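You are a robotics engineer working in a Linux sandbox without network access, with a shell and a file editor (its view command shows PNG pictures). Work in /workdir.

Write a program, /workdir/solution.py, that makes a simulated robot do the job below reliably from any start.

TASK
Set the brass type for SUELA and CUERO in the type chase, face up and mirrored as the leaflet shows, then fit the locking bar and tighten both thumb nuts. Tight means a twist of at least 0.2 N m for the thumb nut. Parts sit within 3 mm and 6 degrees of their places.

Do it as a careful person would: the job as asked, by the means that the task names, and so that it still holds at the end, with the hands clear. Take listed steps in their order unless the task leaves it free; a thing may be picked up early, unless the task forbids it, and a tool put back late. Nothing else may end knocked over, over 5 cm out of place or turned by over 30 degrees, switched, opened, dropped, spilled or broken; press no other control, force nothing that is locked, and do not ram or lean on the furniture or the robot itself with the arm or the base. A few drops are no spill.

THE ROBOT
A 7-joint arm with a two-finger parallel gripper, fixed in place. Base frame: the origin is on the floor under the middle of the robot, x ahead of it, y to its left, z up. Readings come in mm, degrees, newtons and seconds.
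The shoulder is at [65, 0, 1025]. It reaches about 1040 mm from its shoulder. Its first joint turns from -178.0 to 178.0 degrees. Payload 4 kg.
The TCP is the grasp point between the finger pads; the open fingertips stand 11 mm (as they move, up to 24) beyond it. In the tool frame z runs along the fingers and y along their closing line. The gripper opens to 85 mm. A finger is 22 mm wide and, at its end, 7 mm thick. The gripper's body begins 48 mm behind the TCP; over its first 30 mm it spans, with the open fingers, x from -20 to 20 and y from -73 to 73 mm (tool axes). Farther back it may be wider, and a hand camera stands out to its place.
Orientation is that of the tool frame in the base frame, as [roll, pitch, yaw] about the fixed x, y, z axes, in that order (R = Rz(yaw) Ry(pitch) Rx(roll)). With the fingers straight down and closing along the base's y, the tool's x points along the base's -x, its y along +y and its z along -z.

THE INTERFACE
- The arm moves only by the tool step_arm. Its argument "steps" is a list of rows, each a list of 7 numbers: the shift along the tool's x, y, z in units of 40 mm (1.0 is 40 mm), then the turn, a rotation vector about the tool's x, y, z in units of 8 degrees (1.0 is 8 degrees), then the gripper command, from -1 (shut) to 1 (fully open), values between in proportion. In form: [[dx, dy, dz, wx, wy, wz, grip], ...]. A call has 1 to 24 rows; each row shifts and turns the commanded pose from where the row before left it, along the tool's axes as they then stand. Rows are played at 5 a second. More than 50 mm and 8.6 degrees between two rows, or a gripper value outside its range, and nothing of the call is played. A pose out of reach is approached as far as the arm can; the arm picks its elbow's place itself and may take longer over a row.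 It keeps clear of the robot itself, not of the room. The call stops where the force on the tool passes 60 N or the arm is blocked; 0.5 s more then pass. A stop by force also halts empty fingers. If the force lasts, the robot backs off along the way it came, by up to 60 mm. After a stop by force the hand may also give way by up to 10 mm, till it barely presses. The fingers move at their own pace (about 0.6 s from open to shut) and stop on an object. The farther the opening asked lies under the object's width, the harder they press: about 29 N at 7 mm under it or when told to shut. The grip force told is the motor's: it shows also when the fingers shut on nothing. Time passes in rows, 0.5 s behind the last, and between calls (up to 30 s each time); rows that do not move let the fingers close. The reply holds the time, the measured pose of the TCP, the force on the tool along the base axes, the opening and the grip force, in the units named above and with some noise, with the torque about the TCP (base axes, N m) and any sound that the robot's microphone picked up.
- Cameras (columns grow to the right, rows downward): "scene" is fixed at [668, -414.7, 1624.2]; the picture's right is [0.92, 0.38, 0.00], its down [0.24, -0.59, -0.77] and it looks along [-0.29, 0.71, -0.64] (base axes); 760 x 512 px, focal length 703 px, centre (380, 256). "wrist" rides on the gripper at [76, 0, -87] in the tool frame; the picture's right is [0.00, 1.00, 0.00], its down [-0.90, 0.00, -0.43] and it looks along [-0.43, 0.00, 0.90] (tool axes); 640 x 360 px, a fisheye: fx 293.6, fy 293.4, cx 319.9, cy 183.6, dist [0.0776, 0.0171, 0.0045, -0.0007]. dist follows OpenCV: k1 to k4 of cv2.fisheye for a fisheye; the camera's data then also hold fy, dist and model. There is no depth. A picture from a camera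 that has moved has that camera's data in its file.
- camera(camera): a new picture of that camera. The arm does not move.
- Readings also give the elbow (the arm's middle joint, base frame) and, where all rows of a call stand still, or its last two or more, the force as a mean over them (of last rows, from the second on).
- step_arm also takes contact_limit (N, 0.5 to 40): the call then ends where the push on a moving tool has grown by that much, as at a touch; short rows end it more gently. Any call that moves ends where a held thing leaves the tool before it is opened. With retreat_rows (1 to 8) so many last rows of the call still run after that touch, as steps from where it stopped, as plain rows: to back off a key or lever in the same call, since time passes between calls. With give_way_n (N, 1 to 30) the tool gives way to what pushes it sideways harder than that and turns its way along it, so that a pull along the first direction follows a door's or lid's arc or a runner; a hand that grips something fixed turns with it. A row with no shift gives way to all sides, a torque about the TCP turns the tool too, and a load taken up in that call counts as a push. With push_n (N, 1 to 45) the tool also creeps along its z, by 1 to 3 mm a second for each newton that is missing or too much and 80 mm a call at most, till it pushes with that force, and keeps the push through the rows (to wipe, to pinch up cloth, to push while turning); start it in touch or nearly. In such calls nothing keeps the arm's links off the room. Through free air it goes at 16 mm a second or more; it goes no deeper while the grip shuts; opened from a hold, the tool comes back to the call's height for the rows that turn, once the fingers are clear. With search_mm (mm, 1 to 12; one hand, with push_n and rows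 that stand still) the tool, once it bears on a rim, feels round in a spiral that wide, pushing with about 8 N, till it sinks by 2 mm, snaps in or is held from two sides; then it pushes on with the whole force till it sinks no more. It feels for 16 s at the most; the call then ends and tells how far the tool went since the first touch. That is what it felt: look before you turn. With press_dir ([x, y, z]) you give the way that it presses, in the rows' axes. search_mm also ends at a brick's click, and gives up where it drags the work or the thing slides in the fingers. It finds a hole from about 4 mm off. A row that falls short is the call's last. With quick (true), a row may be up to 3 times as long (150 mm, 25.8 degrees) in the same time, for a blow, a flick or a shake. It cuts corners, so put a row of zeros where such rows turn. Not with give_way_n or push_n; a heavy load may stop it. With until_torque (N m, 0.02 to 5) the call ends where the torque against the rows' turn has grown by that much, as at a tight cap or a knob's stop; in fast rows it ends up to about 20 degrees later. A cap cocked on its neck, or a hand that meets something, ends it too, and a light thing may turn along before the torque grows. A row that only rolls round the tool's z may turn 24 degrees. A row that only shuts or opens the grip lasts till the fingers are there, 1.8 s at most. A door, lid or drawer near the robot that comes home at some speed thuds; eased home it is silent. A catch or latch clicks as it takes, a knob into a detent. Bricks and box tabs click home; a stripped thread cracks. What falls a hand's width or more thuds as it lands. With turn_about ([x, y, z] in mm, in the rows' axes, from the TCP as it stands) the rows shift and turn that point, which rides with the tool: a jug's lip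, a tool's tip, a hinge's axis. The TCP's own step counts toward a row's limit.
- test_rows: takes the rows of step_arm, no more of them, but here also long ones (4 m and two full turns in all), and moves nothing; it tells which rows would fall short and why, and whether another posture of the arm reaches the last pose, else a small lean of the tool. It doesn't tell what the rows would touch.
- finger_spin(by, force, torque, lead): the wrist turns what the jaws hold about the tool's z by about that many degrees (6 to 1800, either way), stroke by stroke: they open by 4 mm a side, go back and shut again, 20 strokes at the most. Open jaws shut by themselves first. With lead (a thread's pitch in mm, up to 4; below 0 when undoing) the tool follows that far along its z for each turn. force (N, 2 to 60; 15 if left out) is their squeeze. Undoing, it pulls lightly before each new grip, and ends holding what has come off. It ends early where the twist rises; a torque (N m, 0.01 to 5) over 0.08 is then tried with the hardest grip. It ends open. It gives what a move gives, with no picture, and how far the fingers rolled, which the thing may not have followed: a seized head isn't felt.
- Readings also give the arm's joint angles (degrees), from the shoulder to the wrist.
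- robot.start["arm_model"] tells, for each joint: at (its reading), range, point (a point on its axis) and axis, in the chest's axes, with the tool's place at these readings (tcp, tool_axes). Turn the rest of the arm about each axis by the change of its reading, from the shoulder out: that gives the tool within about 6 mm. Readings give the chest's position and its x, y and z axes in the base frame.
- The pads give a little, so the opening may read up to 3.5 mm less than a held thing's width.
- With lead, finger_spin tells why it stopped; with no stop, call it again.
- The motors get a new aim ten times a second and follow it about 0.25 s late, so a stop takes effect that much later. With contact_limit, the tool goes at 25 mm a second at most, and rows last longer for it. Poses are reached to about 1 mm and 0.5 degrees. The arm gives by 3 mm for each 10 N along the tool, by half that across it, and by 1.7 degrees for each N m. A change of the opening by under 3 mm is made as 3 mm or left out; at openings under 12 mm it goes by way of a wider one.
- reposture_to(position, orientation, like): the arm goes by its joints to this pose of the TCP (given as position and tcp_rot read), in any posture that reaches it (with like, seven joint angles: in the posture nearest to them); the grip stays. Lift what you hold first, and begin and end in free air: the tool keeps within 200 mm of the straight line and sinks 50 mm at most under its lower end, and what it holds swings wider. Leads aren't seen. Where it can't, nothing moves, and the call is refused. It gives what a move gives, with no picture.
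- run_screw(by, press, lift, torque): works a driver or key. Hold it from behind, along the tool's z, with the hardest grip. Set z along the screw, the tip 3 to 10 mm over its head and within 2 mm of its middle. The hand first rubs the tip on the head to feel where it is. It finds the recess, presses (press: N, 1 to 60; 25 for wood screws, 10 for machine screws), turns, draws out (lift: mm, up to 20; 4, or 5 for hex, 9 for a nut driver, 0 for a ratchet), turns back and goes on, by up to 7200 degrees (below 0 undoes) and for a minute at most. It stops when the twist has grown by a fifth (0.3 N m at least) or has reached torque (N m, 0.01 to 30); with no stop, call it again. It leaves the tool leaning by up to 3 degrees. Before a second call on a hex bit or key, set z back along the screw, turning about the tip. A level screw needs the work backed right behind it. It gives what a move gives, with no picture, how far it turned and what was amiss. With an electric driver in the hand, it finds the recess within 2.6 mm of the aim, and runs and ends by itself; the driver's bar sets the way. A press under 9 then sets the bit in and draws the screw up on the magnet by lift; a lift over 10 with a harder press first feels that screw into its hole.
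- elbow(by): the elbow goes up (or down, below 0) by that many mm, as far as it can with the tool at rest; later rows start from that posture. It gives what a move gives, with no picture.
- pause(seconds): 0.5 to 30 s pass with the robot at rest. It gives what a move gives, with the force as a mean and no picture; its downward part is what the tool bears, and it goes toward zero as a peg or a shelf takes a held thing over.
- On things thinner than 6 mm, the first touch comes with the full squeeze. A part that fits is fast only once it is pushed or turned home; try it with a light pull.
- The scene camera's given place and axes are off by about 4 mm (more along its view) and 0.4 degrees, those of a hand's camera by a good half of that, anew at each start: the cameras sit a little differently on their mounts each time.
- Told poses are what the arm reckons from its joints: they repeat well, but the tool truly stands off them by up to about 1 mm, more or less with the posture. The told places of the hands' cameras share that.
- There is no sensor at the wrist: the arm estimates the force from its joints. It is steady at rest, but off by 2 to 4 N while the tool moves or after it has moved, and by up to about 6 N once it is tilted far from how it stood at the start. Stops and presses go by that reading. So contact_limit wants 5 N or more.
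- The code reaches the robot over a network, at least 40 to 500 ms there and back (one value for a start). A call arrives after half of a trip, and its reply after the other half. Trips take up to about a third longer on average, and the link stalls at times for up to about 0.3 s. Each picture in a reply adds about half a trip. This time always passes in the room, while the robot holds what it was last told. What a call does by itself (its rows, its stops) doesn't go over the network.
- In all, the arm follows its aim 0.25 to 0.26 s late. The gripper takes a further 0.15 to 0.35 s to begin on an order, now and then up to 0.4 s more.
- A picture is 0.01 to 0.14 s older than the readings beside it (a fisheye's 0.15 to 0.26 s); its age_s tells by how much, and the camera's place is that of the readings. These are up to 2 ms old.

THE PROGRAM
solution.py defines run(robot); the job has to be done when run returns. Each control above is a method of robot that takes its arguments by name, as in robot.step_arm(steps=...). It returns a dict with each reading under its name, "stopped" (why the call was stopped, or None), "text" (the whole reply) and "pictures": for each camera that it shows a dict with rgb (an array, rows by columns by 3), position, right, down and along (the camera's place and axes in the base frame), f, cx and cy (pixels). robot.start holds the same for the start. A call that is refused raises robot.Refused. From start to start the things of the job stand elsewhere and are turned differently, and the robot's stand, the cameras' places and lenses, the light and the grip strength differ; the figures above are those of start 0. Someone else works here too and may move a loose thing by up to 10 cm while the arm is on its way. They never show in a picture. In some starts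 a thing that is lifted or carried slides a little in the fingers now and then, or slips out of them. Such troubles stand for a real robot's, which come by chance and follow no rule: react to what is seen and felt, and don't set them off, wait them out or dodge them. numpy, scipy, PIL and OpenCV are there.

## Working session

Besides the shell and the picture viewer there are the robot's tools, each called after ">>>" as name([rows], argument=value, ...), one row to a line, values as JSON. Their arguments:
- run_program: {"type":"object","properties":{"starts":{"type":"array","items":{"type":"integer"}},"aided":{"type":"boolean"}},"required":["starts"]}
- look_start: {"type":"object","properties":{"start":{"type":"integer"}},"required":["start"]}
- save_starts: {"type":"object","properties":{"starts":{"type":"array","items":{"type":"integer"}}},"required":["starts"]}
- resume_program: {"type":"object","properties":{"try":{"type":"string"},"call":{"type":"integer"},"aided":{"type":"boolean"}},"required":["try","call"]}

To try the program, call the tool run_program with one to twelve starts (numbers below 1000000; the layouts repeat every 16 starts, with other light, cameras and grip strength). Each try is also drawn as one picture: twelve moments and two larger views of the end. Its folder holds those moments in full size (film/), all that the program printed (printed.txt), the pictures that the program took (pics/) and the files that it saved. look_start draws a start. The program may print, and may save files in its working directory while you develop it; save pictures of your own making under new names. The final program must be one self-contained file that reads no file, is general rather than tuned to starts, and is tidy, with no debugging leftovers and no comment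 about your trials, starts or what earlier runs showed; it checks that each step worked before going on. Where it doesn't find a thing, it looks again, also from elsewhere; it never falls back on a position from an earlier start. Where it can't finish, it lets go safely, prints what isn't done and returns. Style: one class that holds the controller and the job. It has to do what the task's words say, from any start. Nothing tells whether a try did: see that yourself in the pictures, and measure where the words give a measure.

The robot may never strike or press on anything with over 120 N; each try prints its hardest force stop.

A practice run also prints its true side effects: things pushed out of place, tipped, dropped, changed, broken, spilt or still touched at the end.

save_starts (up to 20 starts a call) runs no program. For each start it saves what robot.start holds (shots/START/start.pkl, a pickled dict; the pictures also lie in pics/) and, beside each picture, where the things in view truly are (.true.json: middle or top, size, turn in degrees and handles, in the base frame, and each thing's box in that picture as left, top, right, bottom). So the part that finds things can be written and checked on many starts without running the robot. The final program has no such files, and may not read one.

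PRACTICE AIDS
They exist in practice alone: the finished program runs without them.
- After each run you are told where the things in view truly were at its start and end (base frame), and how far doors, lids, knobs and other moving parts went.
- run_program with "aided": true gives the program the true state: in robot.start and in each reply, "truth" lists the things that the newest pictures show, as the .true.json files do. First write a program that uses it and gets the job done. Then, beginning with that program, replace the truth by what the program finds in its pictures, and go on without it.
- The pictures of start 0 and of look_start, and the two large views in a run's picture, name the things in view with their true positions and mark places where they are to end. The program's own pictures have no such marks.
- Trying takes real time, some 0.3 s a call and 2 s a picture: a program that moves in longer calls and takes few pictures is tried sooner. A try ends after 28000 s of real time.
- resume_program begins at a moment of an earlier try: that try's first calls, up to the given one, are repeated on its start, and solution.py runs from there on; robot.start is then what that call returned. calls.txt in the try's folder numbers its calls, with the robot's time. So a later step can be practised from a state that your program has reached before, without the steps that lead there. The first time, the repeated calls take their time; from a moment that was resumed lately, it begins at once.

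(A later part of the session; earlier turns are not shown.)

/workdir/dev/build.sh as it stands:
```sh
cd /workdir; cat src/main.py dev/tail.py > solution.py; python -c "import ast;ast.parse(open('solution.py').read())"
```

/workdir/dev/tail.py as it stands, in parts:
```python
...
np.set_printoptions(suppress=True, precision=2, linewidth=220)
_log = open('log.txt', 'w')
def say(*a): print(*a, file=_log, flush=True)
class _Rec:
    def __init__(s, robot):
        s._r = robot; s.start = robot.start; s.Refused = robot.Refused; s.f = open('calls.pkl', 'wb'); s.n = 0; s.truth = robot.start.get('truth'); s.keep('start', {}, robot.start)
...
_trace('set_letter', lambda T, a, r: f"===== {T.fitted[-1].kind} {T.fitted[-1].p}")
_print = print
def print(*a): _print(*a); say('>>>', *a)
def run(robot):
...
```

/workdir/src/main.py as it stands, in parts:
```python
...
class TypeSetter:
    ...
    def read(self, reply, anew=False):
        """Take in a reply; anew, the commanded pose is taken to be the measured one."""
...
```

```bash
cd /workdir; sed -n 480,900p src/main.py
```

```text
            block.shades = np.linalg.solve(regions.T @ regions + .5 * np.eye(10), regions.T @ colours)
            miss = (colours - regions @ block.shades).ravel()
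            block.score = 1 - miss @ miss
            return miss

        def descend(block):
            miss = misses(block)
            for _ in range(10):
                slopes = np.column_stack([(misses(self.shifted(block, .1 * way)) - miss) / .1 for way in freedom])
                step = -np.linalg.lstsq(slopes, miss, rcond=None)[0].clip(-1.5, 1.5)
                for stride in (2, 1, .4):
                    trial = self.shifted(block, stride * step @ freedom)
                    trial_miss = misses(trial)
                    if trial.score > block.score:
                        block, miss = trial, trial_miss
                        break
                if block is not trial or abs(step).max() < .02:
                    break
            return block

        return sorted((descend(self.shifted(guess, np.zeros(6))) for guess in guesses), key=lambda b: -b.score)

    def guess_type(self, view, spot, radius):
        """Rough poses of the letters that an upright block near a spot may be."""
        grid, face, best = lattice(12 + radius, .7), lattice(9.8, .7), {}
        stencils = {char: np.float32(ndtr(-self.glyph_distance(char, face[:, abs(face[0, :, 0]) <= width / 2]) / .7))
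                    for char, width in WIDTH.items()}
        for yaw in range(0, 360, 6):
            R = turn(Z, yaw)
            red, _, blue = np.nan_to_num(self.sample(view, spot + grid @ R.T)).transpose(2, 0, 1)
            for (cue, patch), char in itertools.product(enumerate((blue, red - .75 * blue)), WIDTH):
                _, score, _, cell = cv2.minMaxLoc(cv2.matchTemplate(patch, stencils[char], cv2.TM_CCOEFF_NORMED))
                if (cue, char) not in best or score > best[cue, char].score:
                    top = spot + R @ grid[tuple(np.add(cell[::-1], np.array(stencils[char].shape) // 2))]
                    best[cue, char] = Record(kind=char, p=top - SIZE[char][2] / 2 * Z, R=R, score=score)
        guesses = []
        for guess in sorted(best.values(), key=lambda guess: -guess.score):
            if len(guesses) < 6 and not any(guess.kind == other.kind and np.linalg.norm(guess.p - other.p) < 2
                                            and guess.R[:, 0] @ other.R[:, 0] > .95 for other in guesses):
                guesses.append(guess)
        for char, swing in (("O", 90), ("A", 120), ("A", -120)):
            guesses += [self.shifted(guess, np.r_[0, 0, 0, 0, 0, swing]) for guess in guesses if guess.kind == char][:1]
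        return guesses

    def read_type(self, view, spot, radius=9, expected=()):
        """The upright letter whose face lies near a spot, or None."""
        fits = self.fit_blocks(view, self.guess_type(view, spot, radius) + list(expected))
        fits = fits and self.fit_blocks(view, fits[:3])
        faces = fits and self.fit_blocks(view, fits[:1], face_only=True)
        if not faces or (faces[0].shades[0] - faces[0].shades[4]).sum() < 0:
            return None
        block = fits[0]
        block.score = (block.score + faces[0].score) / 2
        brass = self.rate([view], [self.slopes(view, block.kind)], block.kind, block.p[None], block.R[None])[0]
        return block if block.score > .65 and brass > 30 else None

    def brass_spots(self, view, middle, half):
        """The middles of brass-coloured things round a place."""
        grid = at_height(middle, self.level + 12) + lattice(half, 1.5)
        tint = self.tint(view, grid)
        yellow = np.clip(tint[..., 1] - tint[..., 2], 0, .4) * (tint[..., 0] - tint[..., 1] < .4) * (tint[..., 0] > -1.7)
        yellow = cv2.GaussianBlur(np.float32(yellow), (0, 0), 4)
        return grid[(yellow == ndimage.maximum_filter(yellow, 11)) & (yellow > .08)]

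    # ------------------------------------------------------------------ parts in any pose: by their silhouettes

    @staticmethod
    def draw_solid(kind):
        """Pieces of a part's edges, as rows of: middle, stretch, and the normals of the faces left and right."""
        size = SIZE[kind]
        prisms = [(CORNERS[[0, 4, 6, 2]] * size * [1, 1, 0], -size[2] / 2, size[2] / 2)]
        if kind == "nut":
            prisms = [(ring(13, 14), COLLAR - size[2] / 2, size[2] / 2), (ring(6.2, 6), -size[2] / 2, COLLAR - size[2] / 2)]
        pieces = []
        for corners, low, high in prisms:
            sides = np.roll(corners, -1, 0) - corners
            normals = unit(np.cross(sides, Z))
            for corner, side, normal, before in zip(corners, sides, normals, np.roll(normals, 1, 0)):
                for z, edge, left, right in ((high, side, Z, normal), (low, side, normal, -Z),
                                             (low, (high - low) * Z, before, normal)):
                    count = max(1, round(np.linalg.norm(edge) / (8 if kind == "bar" else 4.5)))
                    pieces += [(corner + z * Z + edge * (k + .5) / count, edge / count, left, right) for k in range(count)]
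        return np.array(pieces)

    def slopes(self, view, kind, boxes=()):
        """Per pixel, the slope toward a kind's colour and the run of any edge; blank where known things are."""
        mask = np.ones(view.rgb.shape[:2], np.uint8)
        if kind not in WIDTH:
            cells = at_height(self.map_middle, self.level) + lattice(520, 2.5)
            near_chase = (abs((cells - self.in_chase(0, -35, 0)) @ self.chase.R) < [125, 105, 30]).all(-1)
            floor = ndimage.binary_erosion(self.bench | near_chase, iterations=2)
            borders = cv2.findContours(np.uint8(floor), cv2.RETR_LIST, cv2.CHAIN_APPROX_NONE)[0]
            mask = cv2.fillPoly(0 * mask, [np.int32(self.project(view, cells[line[:, 0, 1], line[:, 0, 0]]))
                                           for line in borders], 1)
            outline = self.outlines["chase"]
            points = np.vstack([outline[:, :3], outline[:, :3] - outline[:, 6:] * Z])
            along = 4 * np.tile(np.cross(outline[:, 3:6], Z), (2, 1))
            dashes = self.chase.p + np.stack([points - along, points + along], 1) @ self.chase.R.T
            cv2.polylines(mask, np.int32(np.rint(self.project(view, dashes))), False, 0, 3)
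        for p, R, size in view.fingers + list(boxes):
            cv2.fillConvexPoly(mask, cv2.convexHull(np.int32(self.project(view, p + (CORNERS * (size + 2)) @ R.T))), 0)
        logs = np.log(cv2.GaussianBlur(view.rgb, (0, 0), .7) + 12)
        colour = logs @ np.float32({"nut": [-1 / 3] * 3, "bar": [0] * 3}.get(kind, [-.5, 1.5, -1]))
        layers = []
        for layer, scale, power in ((colour, .08, 1), (logs.mean(2), .04, 2)):
            down, right = np.gradient(layer)
            strength, angle = np.tanh(np.hypot(right, down) / scale) * mask, power * np.arctan2(down, right)
            layers += [strength * np.cos(angle), strength * np.sin(angle)]
        return np.float32(np.dstack(layers))

    def rate(self, views, slopes, kind, p, R):
        """For many poses of a part, how many millimetres of its edges the pictures bear out."""
        solid, total = self.solids[kind], 0
        points, stretch, left, right = (solid[:, k] @ R.transpose(0, 2, 1) for k in range(4))
        points, sharp = points + p[:, None], (solid[:, 2] * solid[:, 3]).sum(1) < .3
        for view, slope in zip(views, slopes):
            start, end = self.project(view, points - stretch / 2), self.project(view, points + stretch / 2)
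            dx, dy = np.moveaxis(end - start, -1, 0)
            sx, sy, cos, sin = np.moveaxis(cv2.remap(slope, np.float32(start + end) / 2, None, cv2.INTER_LINEAR), -1, 0)
            one, other = (((view.p - points) * normal).sum(-1) > 0 for normal in (left, right))
            inward = (sx * dy - sy * dx) * (1. * one - other)
            lines = (cos * (dy ** 2 - dx ** 2) - 2 * sin * dx * dy) / (np.hypot(dx, dy) + 1e-6)
            lines *= np.where(sharp, one | other, one ^ other) * (1 if kind == "bar" else .3)
            total = total + (inward + lines).sum(1) * np.linalg.norm(view.p - p, axis=1) / view.focal[0]
        return total / len(views)

    def scatter(self, kind, places):
        """Poses in which a part may have come to rest at some places."""
        count = len(places)
        angles = self.random.uniform(-180, 180, (count, 3)) * [1, .08 if kind == "bar" else .5, 1]
        heights = self.level + self.random.uniform(4, 44, (count, 1)) * Z
        return places * [1, 1, 0] + heights * Z, Rotation.from_euler("xyz", angles, degrees=True).as_matrix()

    def search_pose(self, views, slopes, kind, spot):
        """The pose of a part near a spot that fits several views best, sought from coarse to fine."""
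        p, R = self.scatter(kind, spot + self.random.normal(0, 16 if kind == "bar" else 6, (3000, 3)))
        levers = np.maximum(np.roll(SIZE[kind], 1), np.roll(SIZE[kind], 2)) / 3
        for blur, keep in ((6, 250), (4, 120), (2.5, 50), (1.5, 16), (.8, 4)):
            blurred = [cv2.GaussianBlur(slope, (0, 0), blur) for slope in slopes]
            score = self.rate(views, blurred, kind, p, R)
            for _ in range(14):
                best = np.argsort(-score)[:keep]
                p, R, score = p[best], R[best], score[best]
                copies = max(1, 200 // keep)
                steps = self.random.normal(0, blur, (keep * copies, 6)) * self.random.uniform(.1, .5, (keep * copies, 1))
                steps *= self.random.random(steps.shape) < .6
                trial_p = np.repeat(p, copies, 0) + steps[:, :3]
                trial_R = np.repeat(R, copies, 0) @ Rotation.from_rotvec(steps[:, 3:] / levers).as_matrix()
                trial = self.rate(views, blurred, kind, trial_p, trial_R)
                best = trial.reshape(keep, copies).argmax(1) + np.arange(keep) * copies
                better = trial[best] > score
                p[better], R[better], score[better] = (each[best[better]] for each in (trial_p, trial_R, trial))
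        best = score.argmax()
        return Record(kind=kind, p=p[best], R=R[best], score=score[best])

    def turn_to_face(self, views, block):
        """Give a block's z to the side that shows a glyph or, if none does, to the side least seen."""
        marks = []
        for side in SIDES:
            size, R = abs(side.T) @ SIZE[block.kind], block.R @ side
            view = max(views, key=lambda view: unit(view.p - block.p) @ R[:, 2])
            facing = unit(view.p - block.p) @ R[:, 2]
            points = block.p + (lattice(.36, .018) * size + (size[2] / 2 - .7) * Z) @ R.T
            red = np.log(cv2.GaussianBlur(self.sample(view, points)[..., 0], (0, 0), 1) + 10)
            pattern = np.nan_to_num((red - cv2.GaussianBlur(red, (0, 0), 8)).std()) * (facing > .15)
            marks.append((max(pattern, .11), -facing))
        block.R = block.R @ SIDES[marks.index(max(marks))]

    # ------------------------------------------------------------------ finding the work

    def in_chase(self, x, y, over_plate):
        return self.chase.p + self.chase.R @ [x, y, SIZE["chase"][2] / 2 + over_plate]

    def boxes(self):
        """The boxes of what is held and of the parts in the chase."""
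        boxes = [(self.chase.p + self.chase.R @ part.p, self.chase.R, SIZE[part.kind]) for part in self.fitted]
        if self.held:
            boxes.append((self.p + self.R @ self.held.p, self.R @ self.held.R, SIZE[self.held.kind]))
        return boxes

    def along_rows(self, p):
        """The hand's axes along the chase's rows at a place, the nearer way round first."""
        ways = [hand_axes(bearing(self.chase.R[:, 0]) + flip) for flip in (0, 180)]
        twist = self.wrist(self.aim, self.aim_R)[1]
        return sorted(ways, key=lambda R: (abs(self.wrist(p, R)[1]) > 140, abs(self.wrist(p, R)[1] - twist)))

    def within_reach(self, p):
        """The nearest place to p at its height that the upright hand reaches."""
        arm = at_height(p - SHOULDER, 0)
        most = np.sqrt((REACH - 15) ** 2 - (p[2] + TOOL_LENGTH - SHOULDER[2]) ** 2)
        return at_height(SHOULDER + unit(arm) * np.clip(np.linalg.norm(arm), 300, most), p[2])

    def spot_chase(self, view):
        """The chase anywhere in a picture, or None."""
        middle = view.p + view.R[:, 2] * (self.level - view.p[2]) / view.R[2, 2]
        self.chase = self.chase or Record(p=middle, R=np.eye(3))
        fit = self.fit_outline([view], self.search_outline(view, "chase", middle, 450)[0], (6, 4, 3, 2))
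        return fit if fit.score > .35 else None

    def find_chase(self):
        """Find the chase roughly; where the scene camera does not show it, look from elsewhere."""
        view = self.make_view(self.robot.start["pictures"]["scene"], "scene")
        found = self.spot_chase(view)
        for swing in (35, -70, 35):
            if found:
                break
            spin = turn(Z, swing)
            self.travel(SHOULDER + spin @ (self.aim - SHOULDER), hand_axes(bearing(self.aim - SHOULDER) + swing))
            view = self.look("scene")
            found = self.spot_chase(view) or self.spot_chase(self.look())
        if not found:
            raise RuntimeError("the chase was not found")
        self.chase, self.map_middle, self.back, self.bench = found, found.p, found.R[:, 1], False
        self.map_bench(view)

    def locate_chase(self):
        """Look at the chase from well above, wherever it has got to."""
        for attempt in range(4):
            above = self.within_reach(self.in_chase(0, 0, 170))
            self.travel(above, self.along_rows(above)[attempt % 2])
            view = self.look()
            fits = [self.fit_outline([view], guess, (8, 6, 4, 2, 2), boxes=self.boxes()[len(self.fitted):])
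                    for guess in self.search_outline(view, "chase", self.chase.p, 250, 2)]
            best = max(fits, key=lambda fit: fit.score)
            if best.score > .35:
                self.chase = best
                return view
            self.chase = self.spot_chase(self.look("scene")) or self.chase
        raise RuntimeError("the chase was not found again")

    def calibrate(self):
        """Feel the chase's height, then fit its pose and the wrist camera's mount to views from three sides."""
        high = self.locate_chase()
        with_height = np.vstack([ON_LEVEL, np.eye(6)[2]])
        self.chase = self.fit_outline([high], self.chase, (8, 4, 2, 2), with_height)
        twist, first = self.wrist(self.aim, self.aim_R)[1], bearing(self.aim_R[:, 0])
        views = []
        for swing, shift in ((0, (-45, 20)), (0, (25, -20)), (90, (-20, 30)), (180, (25, -20)), (180, (-45, 20))):
            R = hand_axes(first - np.sign(twist) * swing)
            self.travel(self.in_chase(0, 0, 78) + R[:, :2] @ shift, R)
            views.append(self.look())
        self.gap = 0
        self.travel(self.in_chase(0, 0, TIP + 14), R)
        if not self.feel(self.in_chase(0, 0, TIP - 12), limit=5):
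            raise RuntimeError("the chase was not felt")
        self.level = self.p[2] - TIP - SIZE["chase"][2]
        self.chase.p = at_height(self.chase.p, self.level + SIZE["chase"][2] / 2)
        self.rise()
        fit = self.fit_outline(views, self.chase, (12, 8, 6, 4, 2, 2), calibrate=True)
        if fit.score < .5:
            raise RuntimeError("the views of the chase disagree")
        self.chase, self.mount = fit, fit.mount

    def check_chase(self, view):
        """Bring the chase's pose up to date from a close view."""
        fit = self.fit_outline([view], self.chase, boxes=self.boxes())
        if fit.score < .45:
            return False
        self.chase = fit
        return True

    def scan(self, view):
        """The parts that seem to stand on the bench in a view from above."""
        self.map_bench(view)
        middle, found = view.p + view.R[:, 2] * (self.level - view.p[2]) / view.R[2, 2], []
        for spot in self.brass_spots(view, middle, 380):
            if unit(view.p - spot)[2] > .65 and self.overhang(spot)[0] < 25:
                block = self.read_type(view, spot + (view.p - spot) * 11 / (view.p - spot)[2])
                found += [block] if block and block.score > .85 else []
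        for kind, count, least in (("bar", 3, .6), ("nut", 5, .6)):
            fits = [self.fit_outline([view], guess, (4, 2, 2))
                    for guess in self.search_outline(view, kind, middle, 380, count)]
            found += [fit for fit in fits if fit.score > least]
        for thing in found:
            thing.stands, thing.sure, thing.clearness = True, False, thing.score + unit(view.p - thing.p)[2]
        return [thing for thing in found if self.overhang(thing.p)[0] < 25 and not self.among(thing, self.mirages)
                and (abs((thing.p - self.chase.p) @ self.chase.R) > SIZE["chase"] / 2)[:2].any()]

    @staticmethod
    def among(thing, others):
        return any(other.kind == thing.kind and np.linalg.norm(other.p - thing.p) < 8 for other in others)

    def survey(self, close):
        """Add to the list of loose parts, from places high over the bench or, closely, from more and lower ones."""
        self.rise()
        self.grip(85)
        R = self.along_rows(self.chase.p)[close]
        way = np.sign(R[:, 0] @ self.chase.R[:, 0])
        places = [(way * x, 0) for x in (-270, -110, 50, 210)]
        if close:
            places = [(way * x, y) for y, order in ((-130, 1), (60, -1)) for x in range(-310, 260, 110)[::order]]
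        views, found = [], list(self.loose)
        for x, y in places:
            self.travel(self.within_reach(at_height(self.in_chase(x, y, 0), self.level + (160 if close else 230))), R)
            views.append(self.look())
            found += self.scan(views[-1])
        self.loose = []
        for thing in sorted(found, key=lambda thing: -thing.clearness):
            if all(np.linalg.norm(thing.p - other.p) > (60 if thing.kind == other.kind == "bar" else 14)
                   for other in self.loose):
                self.loose.append(thing)
        return views

    def missing(self):
        return PARTS - Counter(part.kind for part in self.loose + self.fitted)

    def known_boxes(self):
        return self.boxes() + [(thing.p, thing.R, SIZE[thing.kind]) for thing in self.loose]

    def suspects(self, views):
        """Where the missing parts may lie, the likeliest first."""
        places = (self.map_middle + lattice(380, 7)).reshape(-1, 3)
        places, found = places[self.on_map(self.off_bench, places) < 10], []
        for kind in {"C" if kind in WIDTH else kind for kind in self.missing()}:
            slopes = [self.slopes(view, kind, self.known_boxes()) for view in views]
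            p, R = self.scatter(kind, places)
            score = self.rate(views, [cv2.GaussianBlur(slope, (0, 0), 4) for slope in slopes], kind, p, R)
            for _ in range(5):
                spot = p[score.argmax()]
                score[np.linalg.norm((p - spot)[:, :2], axis=1) < 15 + SIZE[kind][0] / 3] = -np.inf
                fit = self.search_pose(views, slopes, kind, spot)
                found += [] if self.among(fit, found) else [fit]
        return sorted(found, key=lambda fit: -fit.score / self.least_score(fit.kind))[:4]

    @staticmethod
    def least_score(kind):
        """How much of its silhouette a part shows in close views."""
        return {"bar": 270, "nut": 40}.get(kind, 32)

    def examine(self, thing):
        """See from four sides how a part lies near its supposed place; None if nothing like it is there."""
        self.rise()
        self.grip(85)
        views, way = [], np.sign(self.wrist(self.aim, self.aim_R)[1]) or 1
        for swing, side in ((90, -85), (90, 85), (-90, -85), (-90, 85)):
            R = hand_axes(bearing(thing.p - SHOULDER) + way * swing)
            self.travel(self.within_reach(at_height(thing.p + side * R[:, 1], self.level + CARRY)), R)
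            views.append(self.look())
        slopes = [self.slopes(view, thing.kind, self.known_boxes()) for view in views]
        fit = max((self.search_pose(views, slopes, kind, thing.p) for kind in ("LCA" if thing.kind in WIDTH else [thing.kind])),
                  key=lambda fit: fit.score)
        if fit.score < self.least_score(fit.kind):
            return None
        if fit.kind in WIDTH:
            self.turn_to_face(views, fit)
        elif fit.kind == "bar" and fit.R[2, 2] < 0:
            fit.R = fit.R @ turn(X, 180)
        elif fit.kind == "nut" and abs(fit.R[2, 2]) > .9:
            # A flat nut's collar hardly shows, but the height of its disc tells whether the collar is under it.
            disc = fit.p + COLLAR / 2 * fit.R[:, 2]
            if disc[2] < self.level + SIZE["nut"][2]:
                fit.R = turn(X, 180 * (disc[2] < self.level + SIZE["nut"][2] / 2))
                fit.p = disc - COLLAR / 2 * fit.R[:, 2]
        height = self.level + SIZE[fit.kind][2] / 2
        fit.stands = fit.R[2, 2] > .99 and abs(fit.R[2, 0]) * SIZE[fit.kind][0] < 5 and abs(fit.p[2] - height) < 3
        if fit.stands and fit.kind in WIDTH:
            readings = [self.read_type(view, fit.p + SIZE[fit.kind][2] / 2 * Z, 5) for view in views]
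            best = max(filter(None, readings), key=lambda block: block.score, default=None)
            return best and Record(kind=best.kind, p=best.p, R=best.R, stands=True)
        if fit.stands:
            fit.p, fit.R = at_height(fit.p, height), turn(Z, bearing(fit.R[:, 0]))
        return fit

    # ------------------------------------------------------------------ taking and putting down

    def clearance(self, p, R, width, thing):
        """The least distance from the hand, as it opens and shuts round a thing, to all else."""
        fingers = itertools.product((-11, -4, 4, 11), width / 2 + np.array([0, 6, 11.5]), (TIP, TIP - 12))
        links = itertools.product((-14, 0, 14), width / 2 + np.array([12, 26]), (-12, -40))
        body = itertools.product((-42, -20, 0, 20, 42, 65, 92), (0, 20, 40), (-80, -105, -130))
        half = np.array([*fingers, *links, *body])
        points = p + np.vstack([half, half * [1, -1, 1]]) @ R.T
        boxes = [(other.p, other.R, SIZE[other.kind]) for other in self.loose + [self.chase] if other is not thing]
        boxes += [(self.chase.p + self.chase.R @ part.p, self.chase.R, SIZE[part.kind]) for part in self.fitted]
        boxes += [(self.in_chase(x, y, z), self.chase.R, size) for x, y, z, size in (
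            (0, -83, -8, (18, 86, 20)), (STUD_X, 0, 11, (8, 8, STUD_HEIGHT)), (-STUD_X, 0, 11, (8, 8, STUD_HEIGHT)))]
        middles, axes, sizes = map(np.array, zip(*boxes))
        return (abs((points - middles[:, None]) @ axes) - sizes[:, None] / 2).max(2).min()

    def hand_cost(self, p, R, width, thing=None):
        """How awkward a pose of the hand at the bench is; infinite where the arm does not get there."""
        twist = self.wrist(p, R)[1]
        if not self.reachable(p, R) or R[2, 2] > -.9 and abs(twist) > 125:
            return np.inf
        sides = p + np.array([[96, 0, -87], [0, 60, -60], [0, -60, -60], [0, 0, -260]]) @ R.T
        return (abs(twist - self.wrist(self.aim, self.aim_R)[1]) / 100 + 3 * max(0, self.overhang(sides).max() - 25)
                + 20 * max(0, 3 - self.clearance(p, R, width, thing)))

    @staticmethod
    def best_rest(kind, R):
        """For a thing with these axes in the hand: how near to upright it can be set down, and at which pitch."""
        rests = [(round(up @ R[:, 2]), np.degrees(np.arctan2(up[0], -up[2])))
                 for axis, size in zip(R.T, SIZE[kind]) for up in (axis, -axis) if abs(up[1]) < .5 and size < 30]
        return max(((upright, pitch) for upright, pitch in rests if min(PITCHES) - 4 < pitch < max(PITCHES) + 4),
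                   key=lambda rest: (rest[0], -abs(rest[1])), default=(-9, 0))

    def stances(self, thing):
        """The ways to set the hand square to a thing, with the cost of each."""
        size = SIZE[thing.kind]
        frames = [turn(Z, swing) for swing in range(0, 360, 15 if thing.kind == "nut" else 90)] + [*SIDES[[1, 3]]]
        for frame, pitch in itertools.product(frames, PITCHES):
            across, width = thing.R @ frame[:, 1], 26 if thing.kind == "nut" and not frame[2, 1].round() else abs(frame[:, 1]) @ size
            if abs(across[2]) > .6 or width > 30:
                continue
            down = unit(across[2] * across - Z)
            square = np.column_stack([np.cross(across, down), across, down]) @ turn(Y, pitch)
            held_R = square.T @ thing.R @ (frame if thing.kind == "nut" and width == 26 else np.eye(3))
            final = thing.stands and pitch == 0 and abs(held_R[1, 1]) > .9
            if final and thing.kind != "nut":
                final = self.reachable(self.chase.p, self.chase.R @ held_R.T)
            cost = 30 * (not final) + 60 * (1 - self.best_rest(thing.kind, held_R)[0]) + .3 * abs(pitch) + 70 * abs(across[2])
            yield Record(square=square, held_R=held_R, width=width, final=final, cost=cost)

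    def plan_grasp(self, thing):
        """The best grasp that the arm reaches and that keeps clear of other things.

        A final grasp is one in which the thing can go straight to the chase."""
        size, best = SIZE[thing.kind], Record(cost=np.inf)
        height, stride = abs(thing.R[2]) @ size, 22 if thing.kind == "bar" else 4.5
        variants = sorted((.2 * roll ** 2 + 3 * abs(steps) + 2.5 * lift, roll, steps, lift) for roll, steps, lift
                          in itertools.product((0, -4, 4, -8, 8), range(-2, 3), (0, 3, 6, 9, 12, 15)))
```

```bash
cd /workdir; sed -n 900,1330p src/main.py
```

```text
                          in itertools.product((0, -4, 4, -8, 8), range(-2, 3), (0, 3, 6, 9, 12, 15)))
        for stance in sorted(self.stances(thing), key=lambda stance: stance.cost):
            for cost, roll, steps, lift in variants:
                if stance.cost + cost >= best.cost:
                    break
                R, final = stance.square @ turn(X, roll), stance.final and not steps and not lift
                corner = 11 * abs(R[2, 0]) + (stance.width / 2 + 13) * abs(R[2, 1])
                middle, over_foot = thing.p, lift + (2 if thing.kind == "bar" else 4)
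                if thing.kind == "bar":
                    middle, height = thing.p + steps * stride * thing.R[:, 0], abs(thing.R[2, 1:]) @ size[1:]
                elif final and thing.kind in WIDTH:
                    # The fingers stay over the pocket's rim, and behind the side that will meet the last letter set.
                    middle, over_foot = thing.p - thing.R[:, 0] * (12.5 - size[0] / 2), max(12 - corner, over_foot)
                else:
                    middle = thing.p + steps * stride * unit(at_height(R[:, 0], 0))
                if over_foot > height - 5:
                    continue
                p = middle + (over_foot + corner - height / 2) * Z - TIP * R[:, 2]
                cost += stance.cost + 30 * (stance.final and not final) + self.hand_cost(p, R, stance.width, thing)
                if cost < best.cost:
                    best = Record(p=p, R=R, held_R=stance.held_R, width=stance.width, final=final, cost=cost)
                elif cost == np.inf and not (roll or steps or lift):
                    break
        return best

    def recognise(self, view, thing):
        """What a close view shows at a standing thing's place, or None."""
        if thing.kind in WIDTH:
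            return self.read_type(view, thing.p + SIZE[thing.kind][2] / 2 * Z, 12, [thing])
        fit = self.fit_outline([view], thing, (12, 8, 4, 2, 2))
        return fit if fit.score > .5 else None

    def unlist(self, thing):
        self.loose = [other for other in self.loose if other is not thing]

    def grasp_for(self, thing):
        grasp = self.plan_grasp(thing)
        if grasp.cost == np.inf:
            raise RuntimeError(f"{thing.kind} is out of reach")
        return grasp

    def pick(self, thing):
        """Look closely at a thing that stands on the bench, and take it."""
        for _ in range(3):
            grasp = self.grasp_for(thing)
            self.gap = grasp.width + 18
            self.travel(grasp.p - 55 * grasp.R[:, 2], grasp.R)
            seen = self.recognise(self.look(), thing)
            if not seen or seen.kind != thing.kind:
                self.unlist(thing)
                self.mirages.append(thing)
                raise RuntimeError(f"{thing.kind} is not where it was seen")
            if seen.kind in "SO" and seen.R[:, 0] @ thing.R[:, 0] < 0:
                seen.R = seen.R @ turn(Z, 180)
            seen.R = thing.R if seen.kind == "nut" else seen.R
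            steady = np.linalg.norm(seen.p - thing.p) < 8 and seen.R[:, 0] @ thing.R[:, 0] > .98
            thing.p, thing.R = seen.p, seen.R
            if steady:
                return self.take(thing)
        raise RuntimeError(f"{thing.kind} does not keep its place")

    def take(self, thing):
        """Shut the fingers on a thing whose pose has just been seen."""
        grasp = self.grasp_for(thing)
        self.unlist(thing)
        self.gap, self.handled = grasp.width + 9, True
        self.travel(grasp.p + 28 * Z, grasp.R)
        if self.feel(grasp.p, step=3, limit=9) and np.linalg.norm(self.p - grasp.p) > (2.5 if thing.stands else 5):
            raise RuntimeError(f"the fingers met something on their way round {thing.kind}")
        self.grip(0)
        width = self.reply["opening"]
        if width < 5 or abs(width - grasp.width) > (2.5 if thing.stands else 8):
            self.grip(max(width, grasp.width) + 9)
            raise RuntimeError(f"the fingers missed {thing.kind}")
        self.held = Record(kind=thing.kind, p=(thing.p - self.p) @ self.R * [1, 0, 1], R=grasp.held_R,
                           width=width, final=grasp.final)

    def hand_for(self, p, R):
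        """The hand's pose that puts the held thing at a pose."""
        hand = R @ self.held.R.T
        return p - hand @ self.held.p, hand

    def let_go(self):
        width, self.held = self.held.width, None
        self.grip(width + 8)
        self.rise()

    def park(self):
        """Put the held thing down, as near to upright as can be, on a bare spot where it is easy to take again."""
        self.rise()
        room = 2.5 * ndimage.distance_transform_edt(self.bare_bench(self.look("scene")))
        held, size, here = self.held, SIZE[self.held.kind], self.aim + self.aim_R @ self.held.p
        upright, pitch = self.best_rest(held.kind, held.R)
        on_edge = held.kind == "bar" and not upright
        lying = hand_axes(bearing(self.aim_R[:, 0]), pitch) @ held.R
        options = []
        for p in (at_height(self.map_middle, self.level + abs(lying[2]) @ size / 2) + lattice(300, 20)).reshape(-1, 3):
            for extra in range(-100, 101, 25) if 340 < np.hypot(*(p - SHOULDER)[:2]) < 660 else ():
                R = turn(Z, bearing(p - SHOULDER) - bearing(here - SHOULDER) + extra) @ lying
                space = self.on_map(room, p + np.outer(np.linspace(-.5, .5, 7) * size[0], R[:, 0])).min()
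                swing = self.wrist(*self.hand_for(p, R))[1] - self.wrist(self.aim, self.aim_R)[1]
                if space > 20 and abs(swing) < 140:
                    cost = np.linalg.norm(p - here) + abs(extra) / 2 + 3 * max(0, (p - self.map_middle) @ self.back - 60)
                    options.append((cost / 8 + 2 * max(0, 50 - space), Record(kind=held.kind, p=p, R=R, stands=upright == 1)))
        least, parked = np.inf, None
        for cost, option in sorted(options, key=lambda option: option[0])[:600]:
            cost += self.hand_cost(*self.hand_for(option.p, option.R), held.width)
            if cost < least - 15 and (cost := cost + self.plan_grasp(option).cost) < least:
                least, parked = cost, option
        if not parked:
            raise RuntimeError(f"there is no room to put {held.kind} down")
        # A bar that would stand on its edge is leant over so far that it settles on its broad side.
        goal, hand = self.hand_for(parked.p, parked.R @ turn(X, 38 * on_edge))
        self.glide(at_height(goal, self.level + CARRY), hand)
        self.glide(goal + 30 * Z, step=12)
        self.feel(goal - 10 * Z, step=2)
        self.let_go()
        return parked

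    def list_as_standing(self, thing):
        thing.stands, thing.sure, thing.clearness = True, True, np.inf
        self.loose.append(thing)

    def stand_up(self, thing):
        """Bring a part that lies anyhow to stand on the bench; tell whether one was there."""
        self.unlist(thing)
        for turns in range(7):
            seen = self.examine(thing)
            if not seen:
                return turns > 0
            if seen.stands:
                self.list_as_standing(seen)
                return True
            self.take(seen)
            thing = self.park()
        raise RuntimeError(f"{thing.kind} could not be stood up")

    def take_stock(self):
        """Find all loose parts anew, stand up those that have fallen, and see that the set letters are in place."""
        before, self.loose, close = [thing for thing in self.loose if thing.sure], [], False
        for _ in range(8):
            views = self.survey(close)
            for thing in self.loose:
                thing.sure = thing.sure or not self.handled or self.among(thing, before)
            doubtful = [thing for thing in self.loose if not thing.sure]
            for thing in doubtful:
                if not self.stand_up(thing):
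                    self.mirages.append(thing)
            if self.missing() and (self.handled or close) and any(map(self.stand_up, self.suspects(views))):
                continue
            if not self.review_rows():
                continue
            if not self.missing():
                return
            if close:
                break
            close = True
        raise RuntimeError("not found: " + ", ".join(self.missing().elements()))

    def fetch(self, kind):
        """Take a part in a grasp fit for the chase, by way of a nearer spot if need be."""
        thing = min((thing for thing in self.loose if thing.kind == kind), key=lambda thing: self.plan_grasp(thing).cost)
        for _ in range(4):
            self.pick(thing)
            if self.held.final:
                return
            thing = self.park()
            self.list_as_standing(thing)
        raise RuntimeError(f"{kind} could not be taken upright")

    # ------------------------------------------------------------------ the job

    def held_for(self, x, y, bottom, swing=0):
        """The hand's pose with the held part at a place in the chase, its underside that far over the plate."""
        middle = self.in_chase(x, y, bottom + SIZE[self.held.kind][2] / 2)
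        return self.hand_for(middle, self.chase.R @ turn(Z, swing))

    def underside(self):
        """How far the held part's underside is over the plate."""
        return (self.p + self.R @ self.held.p)[2] - SIZE[self.held.kind][2] / 2 - self.in_chase(0, 0, 0)[2]

    def held_pose(self):
        return Record(kind=self.held.kind, p=self.p + self.R @ self.held.p, R=self.R @ self.held.R)

    def hover(self, x, y, swing=0):
        """Bring the held part over a place in the chase, and see where the chase is now."""
        for _ in range(3):
            self.travel(*self.held_for(x, y, 34, swing))
            view = self.look()
            if self.check_chase(view):
                return view
            self.locate_chase()
        raise RuntimeError("the chase is not where it was seen")

    def lower(self, x, y, rim, bottom, swing=0):
        """Lower the held part to just over a rim, aim anew and go on down; tell whether it touched."""
        p, R = self.held_for(x, y, rim + 1.5, swing)
        if self.feel(p, R):
            return True
        return self.feel(self.held_for(x, y, bottom, swing)[0] + at_height(p - self.p, 0), step=1.2)

    def letters_in(self, row):
        return [part for part in self.fitted if part.row is row]

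    def seated(self, view, part):
        """Whether a view shows a letter face up on its pocket's floor; notes its place along the row."""
        block = Record(kind=part.kind, p=self.chase.p + self.chase.R @ part.p, R=self.chase.R)
        for fit in self.fit_blocks(view, [block], face_only=True):
            x, y, _ = (fit.p - self.chase.p) @ self.chase.R
            leeway = 1.8 if len(self.letters_in(part.row)) == len(part.row.word) - 1 else 4
            if (fit.score > .7 and abs(y - part.row.y) < 2 and abs(x - part.packed) < leeway
                    and abs(turn_between(block.R, fit.R)[2]) < 6):
                part.p[0] = x
                return True
        return False

    def look_at_letter(self, part):
        """Whether a set letter is seated, as seen from either end of its row."""
        for R in self.along_rows(self.chase.p):
            self.rise()
            self.grip(50)
            self.travel(at_height(self.in_chase(part.packed, part.row.y, 0), self.level + CARRY) - 20 * R[:, 0], R)
            view = self.look()
            if self.check_chase(view) and self.seated(view, part):
                return True
        return False

    def review_rows(self):
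        """Tell whether the open end of each row is in order; a letter that is not counts as loose again."""
        ends = [] if any(part.kind == "bar" for part in self.fitted) else [self.letters_in(row)[-1:] for row in ROWS]
        unseated = [part for part in itertools.chain(*ends) if not self.look_at_letter(part)]
        self.fitted = [part for part in self.fitted if all(part is not other for other in unseated)]
        return not unseated

    def set_letter(self, row):
        """Set the next letter of a row: into the pocket, along it up to its neighbour, and down."""
        before = self.letters_in(row)
        char = row.word[len(before)]
        half, tops = WIDTH[char] / 2, SIZE[char][2] - POCKET_DEPTH
        end = before[-1].p[0] - WIDTH[before[-1].kind] / 2 if before else row.half
        packed = row.half - sum(WIDTH[part.kind] for part in before) - half
        entry = end - half - min(4, (end + row.half) / 2 - half)
        self.fetch(char)
        view = self.hover(entry - 5, row.y)
        fits = self.fit_blocks(view, [self.held_pose()], np.array([[*self.R[:, 0], 0, 0, 0]]))
        shift = (fits[0].p - self.held_pose().p) @ self.R[:, 0] if fits else np.inf
        if abs(shift) > 4 or fits[0].score < .45:
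            raise RuntimeError(f"{char} has shifted in the fingers")
        self.held.p[0] += shift
        sight = self.held.p - self.eye
        self.glide(*self.held_for(entry, row.y, tops + 10), step=6)
        for along, across in ((0, 0), (0, .6), (0, -.6), (.9, 0), (.9, .6), (.9, -.6), (-.9, 0), (0, 1.2), (0, -1.2)):
            if not self.lower(entry + along, row.y + across, 0, -POCKET_DEPTH - 7):
                raise RuntimeError(f"{char} touches nothing in its pocket")
            # The picture cannot tell a slide along its line of sight; the height of the touch can.
            surface = tops if self.underside() > tops - 2 else 0 if self.underside() > -1.5 else -POCKET_DEPTH
            slide = self.underside() - surface
            if 1 < abs(slide) < 6.5:
                self.held.p = self.held.p + slide * sight / sight[2]
            if surface < 0:
                break
            entry -= surface == tops
            self.glide(self.aim + 4 * Z, step=4)
        else:
            raise RuntimeError(f"{char} does not go into its pocket")
        place = entry + along
        if len(before) < len(row.word) - 1:
            place = packed
            self.glide(self.aim + 1.5 * Z)
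            self.feel(self.held_for(packed + .3, row.y + across, 1.2 - POCKET_DEPTH)[0], limit=12)
            self.feel(self.aim - 4 * Z, step=1, limit=5)
        part = Record(kind=char, row=row, packed=packed,
                      p=np.array([place, row.y, (SIZE["chase"][2] + SIZE[char][2]) / 2 - POCKET_DEPTH]))
        self.fitted.append(part)
        self.let_go()
        view = self.look()
        if not (self.check_chase(view) and self.seated(view, part) or self.look_at_letter(part)):
            self.fitted.pop()
            raise RuntimeError(f"{char} is not seated")

    def press_on(self, x, height):
        """How far over a height the shut fingers touch, on the line between the rows."""
        p = self.in_chase(x, 0, height + TIP)
        self.rise()
        self.grip(0)
        self.travel(p + 17 * Z, self.along_rows(p)[0])
        self.feel(p - 4 * Z)
        excess = self.p[2] - p[2]
        self.rise()
        return excess

    def fit_bar(self):
        """Thread the bar on both studs and let it down between the rows."""
        self.fetch("bar")
        swing = 0 if self.held.R[0, 0] * self.along_rows(self.chase.p)[0][:, 0] @ self.chase.R[:, 0] > 0 else 180
        view = self.hover(0, 0, swing)
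        freedom = np.array([[*self.R[:, 0], 0, 0, 0], [0, 0, 0, *self.R[:, 1]], [*self.R[:, 2], 0, 0, 0]])
        fit = self.fit_outline([view], self.held_pose(), (10, 6, 4, 2, 2), freedom)
        if fit.score > .5:
            self.held.p, self.held.R = (fit.p - self.p) @ self.R, self.R.T @ fit.R
        lowest = SIZE["S"][2] - POCKET_DEPTH + 1 - (self.held.p[2] + SIZE["bar"][2] / 2 - TIP)
        self.glide(*self.held_for(0, 0, STUD_HEIGHT + 8, swing), step=6)
        for along, across in ((0, 0), (0, 1), (0, -1), (1, 0), (-1, 0), (2, 0), (-2, 0)):
            if not self.lower(along, across, STUD_HEIGHT, lowest, swing) or self.underside() < STUD_HEIGHT - 4:
                break
            self.glide(self.aim + 4 * Z, step=4)
        else:
            raise RuntimeError("the bar does not go onto its studs")
        self.let_go()
        if not any(max([abs(self.press_on(x, SIZE["bar"][2])) for x in (-58, 58)]) < 2 for _ in range(2)):
            raise RuntimeError("the bar does not lie on the plate")
        self.fitted.append(Record(kind="bar", row=None, p=(SIZE["chase"] + SIZE["bar"]) * Z / 2))

    def place_nut(self, x):
        """Put a thumb nut on a stud."""
        self.fetch("nut")
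        hand = self.along_rows(self.in_chase(x, 0, 0))[0]
        self.held.R = hand.T @ self.chase.R
        self.hover(x - 35 * hand[:, 0] @ self.chase.R[:, 0], 0)
        self.glide(*self.held_for(x, 0, STUD_HEIGHT + 12), step=12)
        self.lower(x, 0, STUD_HEIGHT, STUD_HEIGHT - 10)
        if self.underside() > STUD_HEIGHT - 3:
            self.play([(self.aim, self.aim_R)] * 3, push_n=8, search_mm=4)
        if self.underside() > STUD_HEIGHT - 2:
            raise RuntimeError("the nut does not go onto its stud")
        self.let_go()
        height = (SIZE["chase"][2] + SIZE["nut"][2]) / 2 + SIZE["bar"][2]
        self.fitted.append(Record(kind="nut", row=None, p=np.array([x, 0, height]), tight=False))

    def tighten(self, nut):
        """Spin a nut down until it twice resists the twist asked for, and feel that it sits on the bar."""
        x, stops = nut.p[0], 0
        R = self.along_rows(self.in_chase(x, 0, 0))[0]
        self.rise()
        self.grip(38)
        self.travel(at_height(self.in_chase(x, 0, 0), self.level + CARRY) - 35 * R[:, 0], R)
        if not self.check_chase(self.look()):
            raise RuntimeError("the chase is not where it was seen")
        p = self.in_chase(x, 0, SIZE["bar"][2] + COLLAR + .5 + TIP)
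        self.travel(p + 22 * Z, R)
        for _ in range(12):
            self.gap = 38
            if self.feel(p, hand_axes(bearing(self.aim_R[:, 0])), step=3, limit=12) and self.p[2] > p[2] + 4:
                raise RuntimeError("the fingers do not get round the nut")
            self.grip(0)
            if abs(self.reply["opening"] - SIZE["nut"][0]) > 2.5:
                self.grip(38)
                self.fitted = [part for part in self.fitted if part is not nut]
                raise RuntimeError("the nut is not on its stud")
            self.read(self.robot.finger_spin(by=1800, lead=1., torque=TWIST), anew=True)
            stops = stops + 1 if "torque asked" in (self.reply["stopped"] or "") else 0
            if stops == 2:
                break
        else:
            raise RuntimeError("the nut does not get tight")
        if abs(self.press_on(x, SIZE["bar"][2] + SIZE["nut"][2])) > 1.5:
            raise RuntimeError("the nut does not sit on the bar")
        nut.tight = True

    def steps_left(self):
        """What is still to do, in its order: a name, a method and its arguments for each step."""
        steps = [(f"{char} of {row.word}", self.set_letter, row)
                 for row in ROWS for char in row.word[len(self.letters_in(row)):]]
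        if all(part.kind != "bar" for part in self.fitted):
            steps.append(("the locking bar", self.fit_bar))
        for name, x in (("the first thumb nut", STUD_X), ("the second thumb nut", -STUD_X)):
            nut = next((part for part in self.fitted if part.kind == "nut" and part.p[0] == x), None)
            if not nut:
                steps.append((name, self.place_nut, x))
            elif not nut.tight:
                steps.append((f"tightening {name}", self.tighten, nut))
        return steps

    def free_hand(self):
        """Put down whatever is held and get clear of the bench."""
        for _ in range(3):
            try:
                if self.held:
                    self.list_as_standing(self.park()) if self.held.final else self.park()
                return self.rise()
            except (RuntimeError, self.robot.Refused) as trouble:
                print(f"While freeing the hand: {trouble}")

    def work(self):
        """Go through the steps; after any trouble, free the hand and take stock before going on."""
        measured, in_order, fewest, failures = False, False, np.inf, 0
        while self.steps_left() and failures < 7:
            try:
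                if not measured:
                    self.find_chase()
                    self.calibrate()
                    measured = True
                elif not in_order:
                    self.locate_chase()
                if not in_order:
                    self.take_stock()
                    in_order = True
                _, step, *arguments = self.steps_left()[0]
                step(*arguments)
            except (RuntimeError, self.robot.Refused) as trouble:
                print(f"Trouble: {trouble}")
                in_order, failures = False, failures + 1
                self.free_hand()
            if len(self.steps_left()) < fewest:
                fewest, failures = len(self.steps_left()), 0
        try:
            self.glide(self.within_reach(at_height(self.aim, max(self.aim[2], self.level + 200))))
        except (RuntimeError, self.robot.Refused) as trouble:
            print(f"While drawing back: {trouble}")
        left = [step[0] for step in self.steps_left()]
        print("Not done: " + ", ".join(left) if left else "The job is done.")


def run(robot):
    TypeSetter(robot).work()
```

```bash
cd /workdir; python - <<'E'
s=open('dev/tail.py').read()
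s=s.replace("_log = open('log.txt', 'w')\ndef say(*a): print(*a, file=_log, flush=True)","_log = open('log.txt', 'w')\nimport builtins as _b\n_print = _b.print\ndef say(*a): _print(*a, file=_log, flush=True)").replace("_print = print\n","")
open('dev/tail.py','w').write(s)
E
cat src/main.py dev/tail.py dev/exp_pitch.py > solution.py; cat dev/exp_drop.py; cat dev/replay.py; cat dev/drops.py; ls runs
```

```text
def run(robot):
    T = TypeSetter(_Rec(robot)); rng = np.random.default_rng(int(abs(T.p[0] * 10 + T.reply['joint angles'][0] * 77)))
    T.find_chase(); T.calibrate()
    known = {}
    def things():
        T.look('scene'); return T.robot.truth
    for row, chars in zip(ROWS, ('SU', 'C')):
        for c in chars:
            try: T.attempt(T.set_letter, row, c)
            except RuntimeError as e: say('x', e)
    meta = dict(mount=T.mount, level=T.level, chase=T.chase, fitted=T.fitted, drops=[], white=T.white)
    done = []
    order = list('ELAUERO') + ['nut', 'M', 'nut', 'T', 'bar', 'nut', 'bar', 'nut', 'bar']
    for kind in order:
        try:
            T.gap = 85; T.travel(T.within_reach(T.in_chase(0, 0, 200)), T.along_rows(T.chase.p)[0]); T.look(); tr = T.robot.truth
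            tr = tr + [t for t in things() if not any(np.linalg.norm(np.subtract(t['centre'], u['centre'])) < 3 for u in tr)]
            T.loose = [Record(kind=_kind(t), p=np.array(t['centre'], float) - [0, 0, .4], R=turn(Z, t['yaw']), score=1, t=t) for t in tr if _kind(t)]
            c = [t for t in T.loose if t.kind == kind and t.t['tilt'] in (0, 180) and abs(t.p[2] - T.level - SIZE[kind][2] / 2) < 2]
            if not c: continue
            T.pick(c[rng.integers(len(c))]); T.rise()
            if not T.held.final: T.park(); T.pick(T.loose[-1]); T.rise()
            over = rng.random() < .6
            goal = T.in_chase(rng.uniform(-45, 45), rng.choice([-19, 19]), 0) if over else T.in_chase(rng.uniform(-200, 200), rng.uniform(-90, 90), 0)
            goal = T.within_reach(at_height(goal, T.level + CARRY))
            d = unit(goal - T.aim); T.glide(goal - 20 * d, hand_axes(bearing(T.aim_R[:, 0]))); w = T.held.width; T.held = None; T.gap = w + 12
            v = rng.choice([2, 8, 15])
            T.play([(T.aim + d * v * k, T.aim_R @ turn(Z, k * 3)) for k in range(1, 5)]); drop = T.p
            T.gap = 85; T.glide(T.aim + 110 * Z); T.look(); first = T.robot.n
            new = [t for t in T.robot.truth if _kind(t) == kind and not any(np.linalg.norm(np.subtract(t['centre'], u['centre'])) < 3 for u in tr)]
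            if not new: say('lost', kind); continue
            t = new[0]; spot = np.array(t['centre']) + np.r_[rng.normal(0, 4, 2), 0]; idx = []
            for flip in sorted((-90, 90), key=lambda f: abs(f + 180 * 0 - T.wrist(T.aim, T.aim_R)[1])):
                R = hand_axes(bearing(spot - SHOULDER) + flip)
                for side in (-85, 85):
                    T.travel(T.within_reach(at_height(spot + R[:, 1] * side, T.level + CARRY)), R); T.look(); idx.append(T.robot.n)
            say('DROP', kind, 'over' if over else 'bench', v, t, np.round((t['centre'] - T.chase.p) @ T.chase.R))
            T.check_chase(T.look()); meta['drops'].append(dict(kind=kind, truth=t, spot=spot, views=idx, first=first, chase=T.chase))
            _pk.dump(meta, open('meta.pkl', 'wb'))
        except (RuntimeError, robot.Refused) as e:
            say('x', kind, e); T.held = None; T.grip(40); T.rise()
import pickle, cv2, numpy as np, importlib.util, sys, glob
np.set_printoptions(suppress=True, precision=2, linewidth=220)
def load(run):
    run=glob.glob(f'/workdir/runs/{run}*')[0] if not run.startswith('/') else run
    out=[]
    with open(run+'/calls.pkl','rb') as f:
        while True:
            try: n,k,r=pickle.load(f)
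            except EOFError: break
            if r.get('pictures'): r['pictures']={c:{**v,'rgb':cv2.imdecode(v['rgb'],1)} for c,v in r['pictures'].items()}
            out.append((n,k,r))
    return out
def module(path='/workdir/src/main.py'):
    spec=importlib.util.spec_from_file_location('m',path); m=importlib.util.module_from_spec(spec); spec.loader.exec_module(m); return m
class Stop(BaseException): pass
class Fake:
    class Refused(Exception): pass
    def __init__(s,calls,until=10**9): s.calls=calls; s.start=calls[0][2]; s.i=0; s.until=until
    n=property(lambda s:s.i)
    truth=property(lambda s:next((c[2]['truth'] for c in s.calls[s.i::-1] if c[2].get('truth')),None))
    def __getattr__(s,name):
        def call(**kw):
            if s.i>=s.until or s.i+1>=len(s.calls): raise Stop()
            n,k,r=s.calls[s.i+1]
            if n!=name:
                if name=='reposture_to': raise s.Refused('replayed refusal')
                raise Stop(f'diverged at {s.i+1}: {n} vs {name}')
            s.i+=1
            return r
        return call
def replay(run,until,path=None):
    import os
    d=glob.glob(f'/workdir/runs/{run}*')[0]; calls=load(d); m=module(path or d+'/solution.py')
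    T=m.TypeSetter(Fake(calls,until))
    try: T.work()
    except Stop as e: print('stop',T.robot.i,e)
    return m,T,calls
def view_at(T,calls,i):
    r=calls[i][2]; h=T.held; T.held=None; T.read(next(c[2] for c in calls[i::-1] if 'position' in c[2]),True); T.held=h; c=list(r['pictures'])[0]; return T.make_view(r['pictures'][c],c)
def tile(ims,cols):
    h=max(i.shape[0] for i in ims); w=max(i.shape[1] for i in ims); rows=-(-len(ims)//cols); o=np.zeros((rows*h,cols*w,3),np.uint8)
    for k,i in enumerate(ims): o[k//cols*h:k//cols*h+i.shape[0],k%cols*w:k%cols*w+i.shape[1]]=i
    return o
def save(im,path='/tmp/v.png'): cv2.imwrite(path,np.uint8(np.clip(np.nan_to_num(im),0,255))[...,::-1])
import sys; sys.path.insert(0,'/workdir/dev')
from replay import *
import copy, os
def cases(m, runs=('015_start4','015_start5','015_start8','015_start10')):
    for run in runs:
        cache=f'/tmp/{run}.pkl'
        meta=pickle.load(open(f'/workdir/runs/{run}/meta.pkl','rb'))
        if not os.path.exists(cache):
            calls=load(run); keep={i for d in meta['drops'] for i in d['views']+[d['first']]}
            for i,c in enumerate(calls):
                if i not in keep: c[2].pop('pictures',None)
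            pickle.dump(calls,open(cache,'wb'))
        calls=pickle.load(open(cache,'rb'))
        for k,d in enumerate(meta['drops']):
            c0,state,_=pickle.load(open(f'/tmp/sv_{run}.pkl','rb')); calls[0]=c0[0]; T=m.TypeSetter(Fake(calls)); T.__dict__.update(state); T.fitted=meta['fitted']
            d=m.Record(**d); d.name=f"{run[9:]}.{k}{d.kind}"; d.high=view_at(T,calls,d.first); d.all=calls[d.first][2]['truth']; d.views=[view_at(T,calls,i) for i in d.views]; d.c=np.array(d.truth['centre'])
            yield T,d
def crop(T,v,p,half=32,zoom=3):
    c=T.project(v,np.array(p,float)); M=np.array([[zoom,0,zoom*(half-c[0])],[0,zoom,zoom*(half-c[1])]],float)
    return np.uint8(np.clip(cv2.warpAffine(v.rgb,M,(2*half*zoom,)*2,flags=cv2.INTER_CUBIC),0,255)).copy(),M
002_start1
003_start0
004_start9
005_start9
006_start1
006_start14
006_start8
007_start7
008_start7
009_start7
010_start7
011_start7
012_start0
012_start1
012_start2
012_start3
013_start10
013_start11
013_start12
013_start13
013_start2
013_start4
013_start5
013_start6
014_start12
014_start13
014_start2
015_start10
015_start4
015_start5
015_start8
016_start0
```

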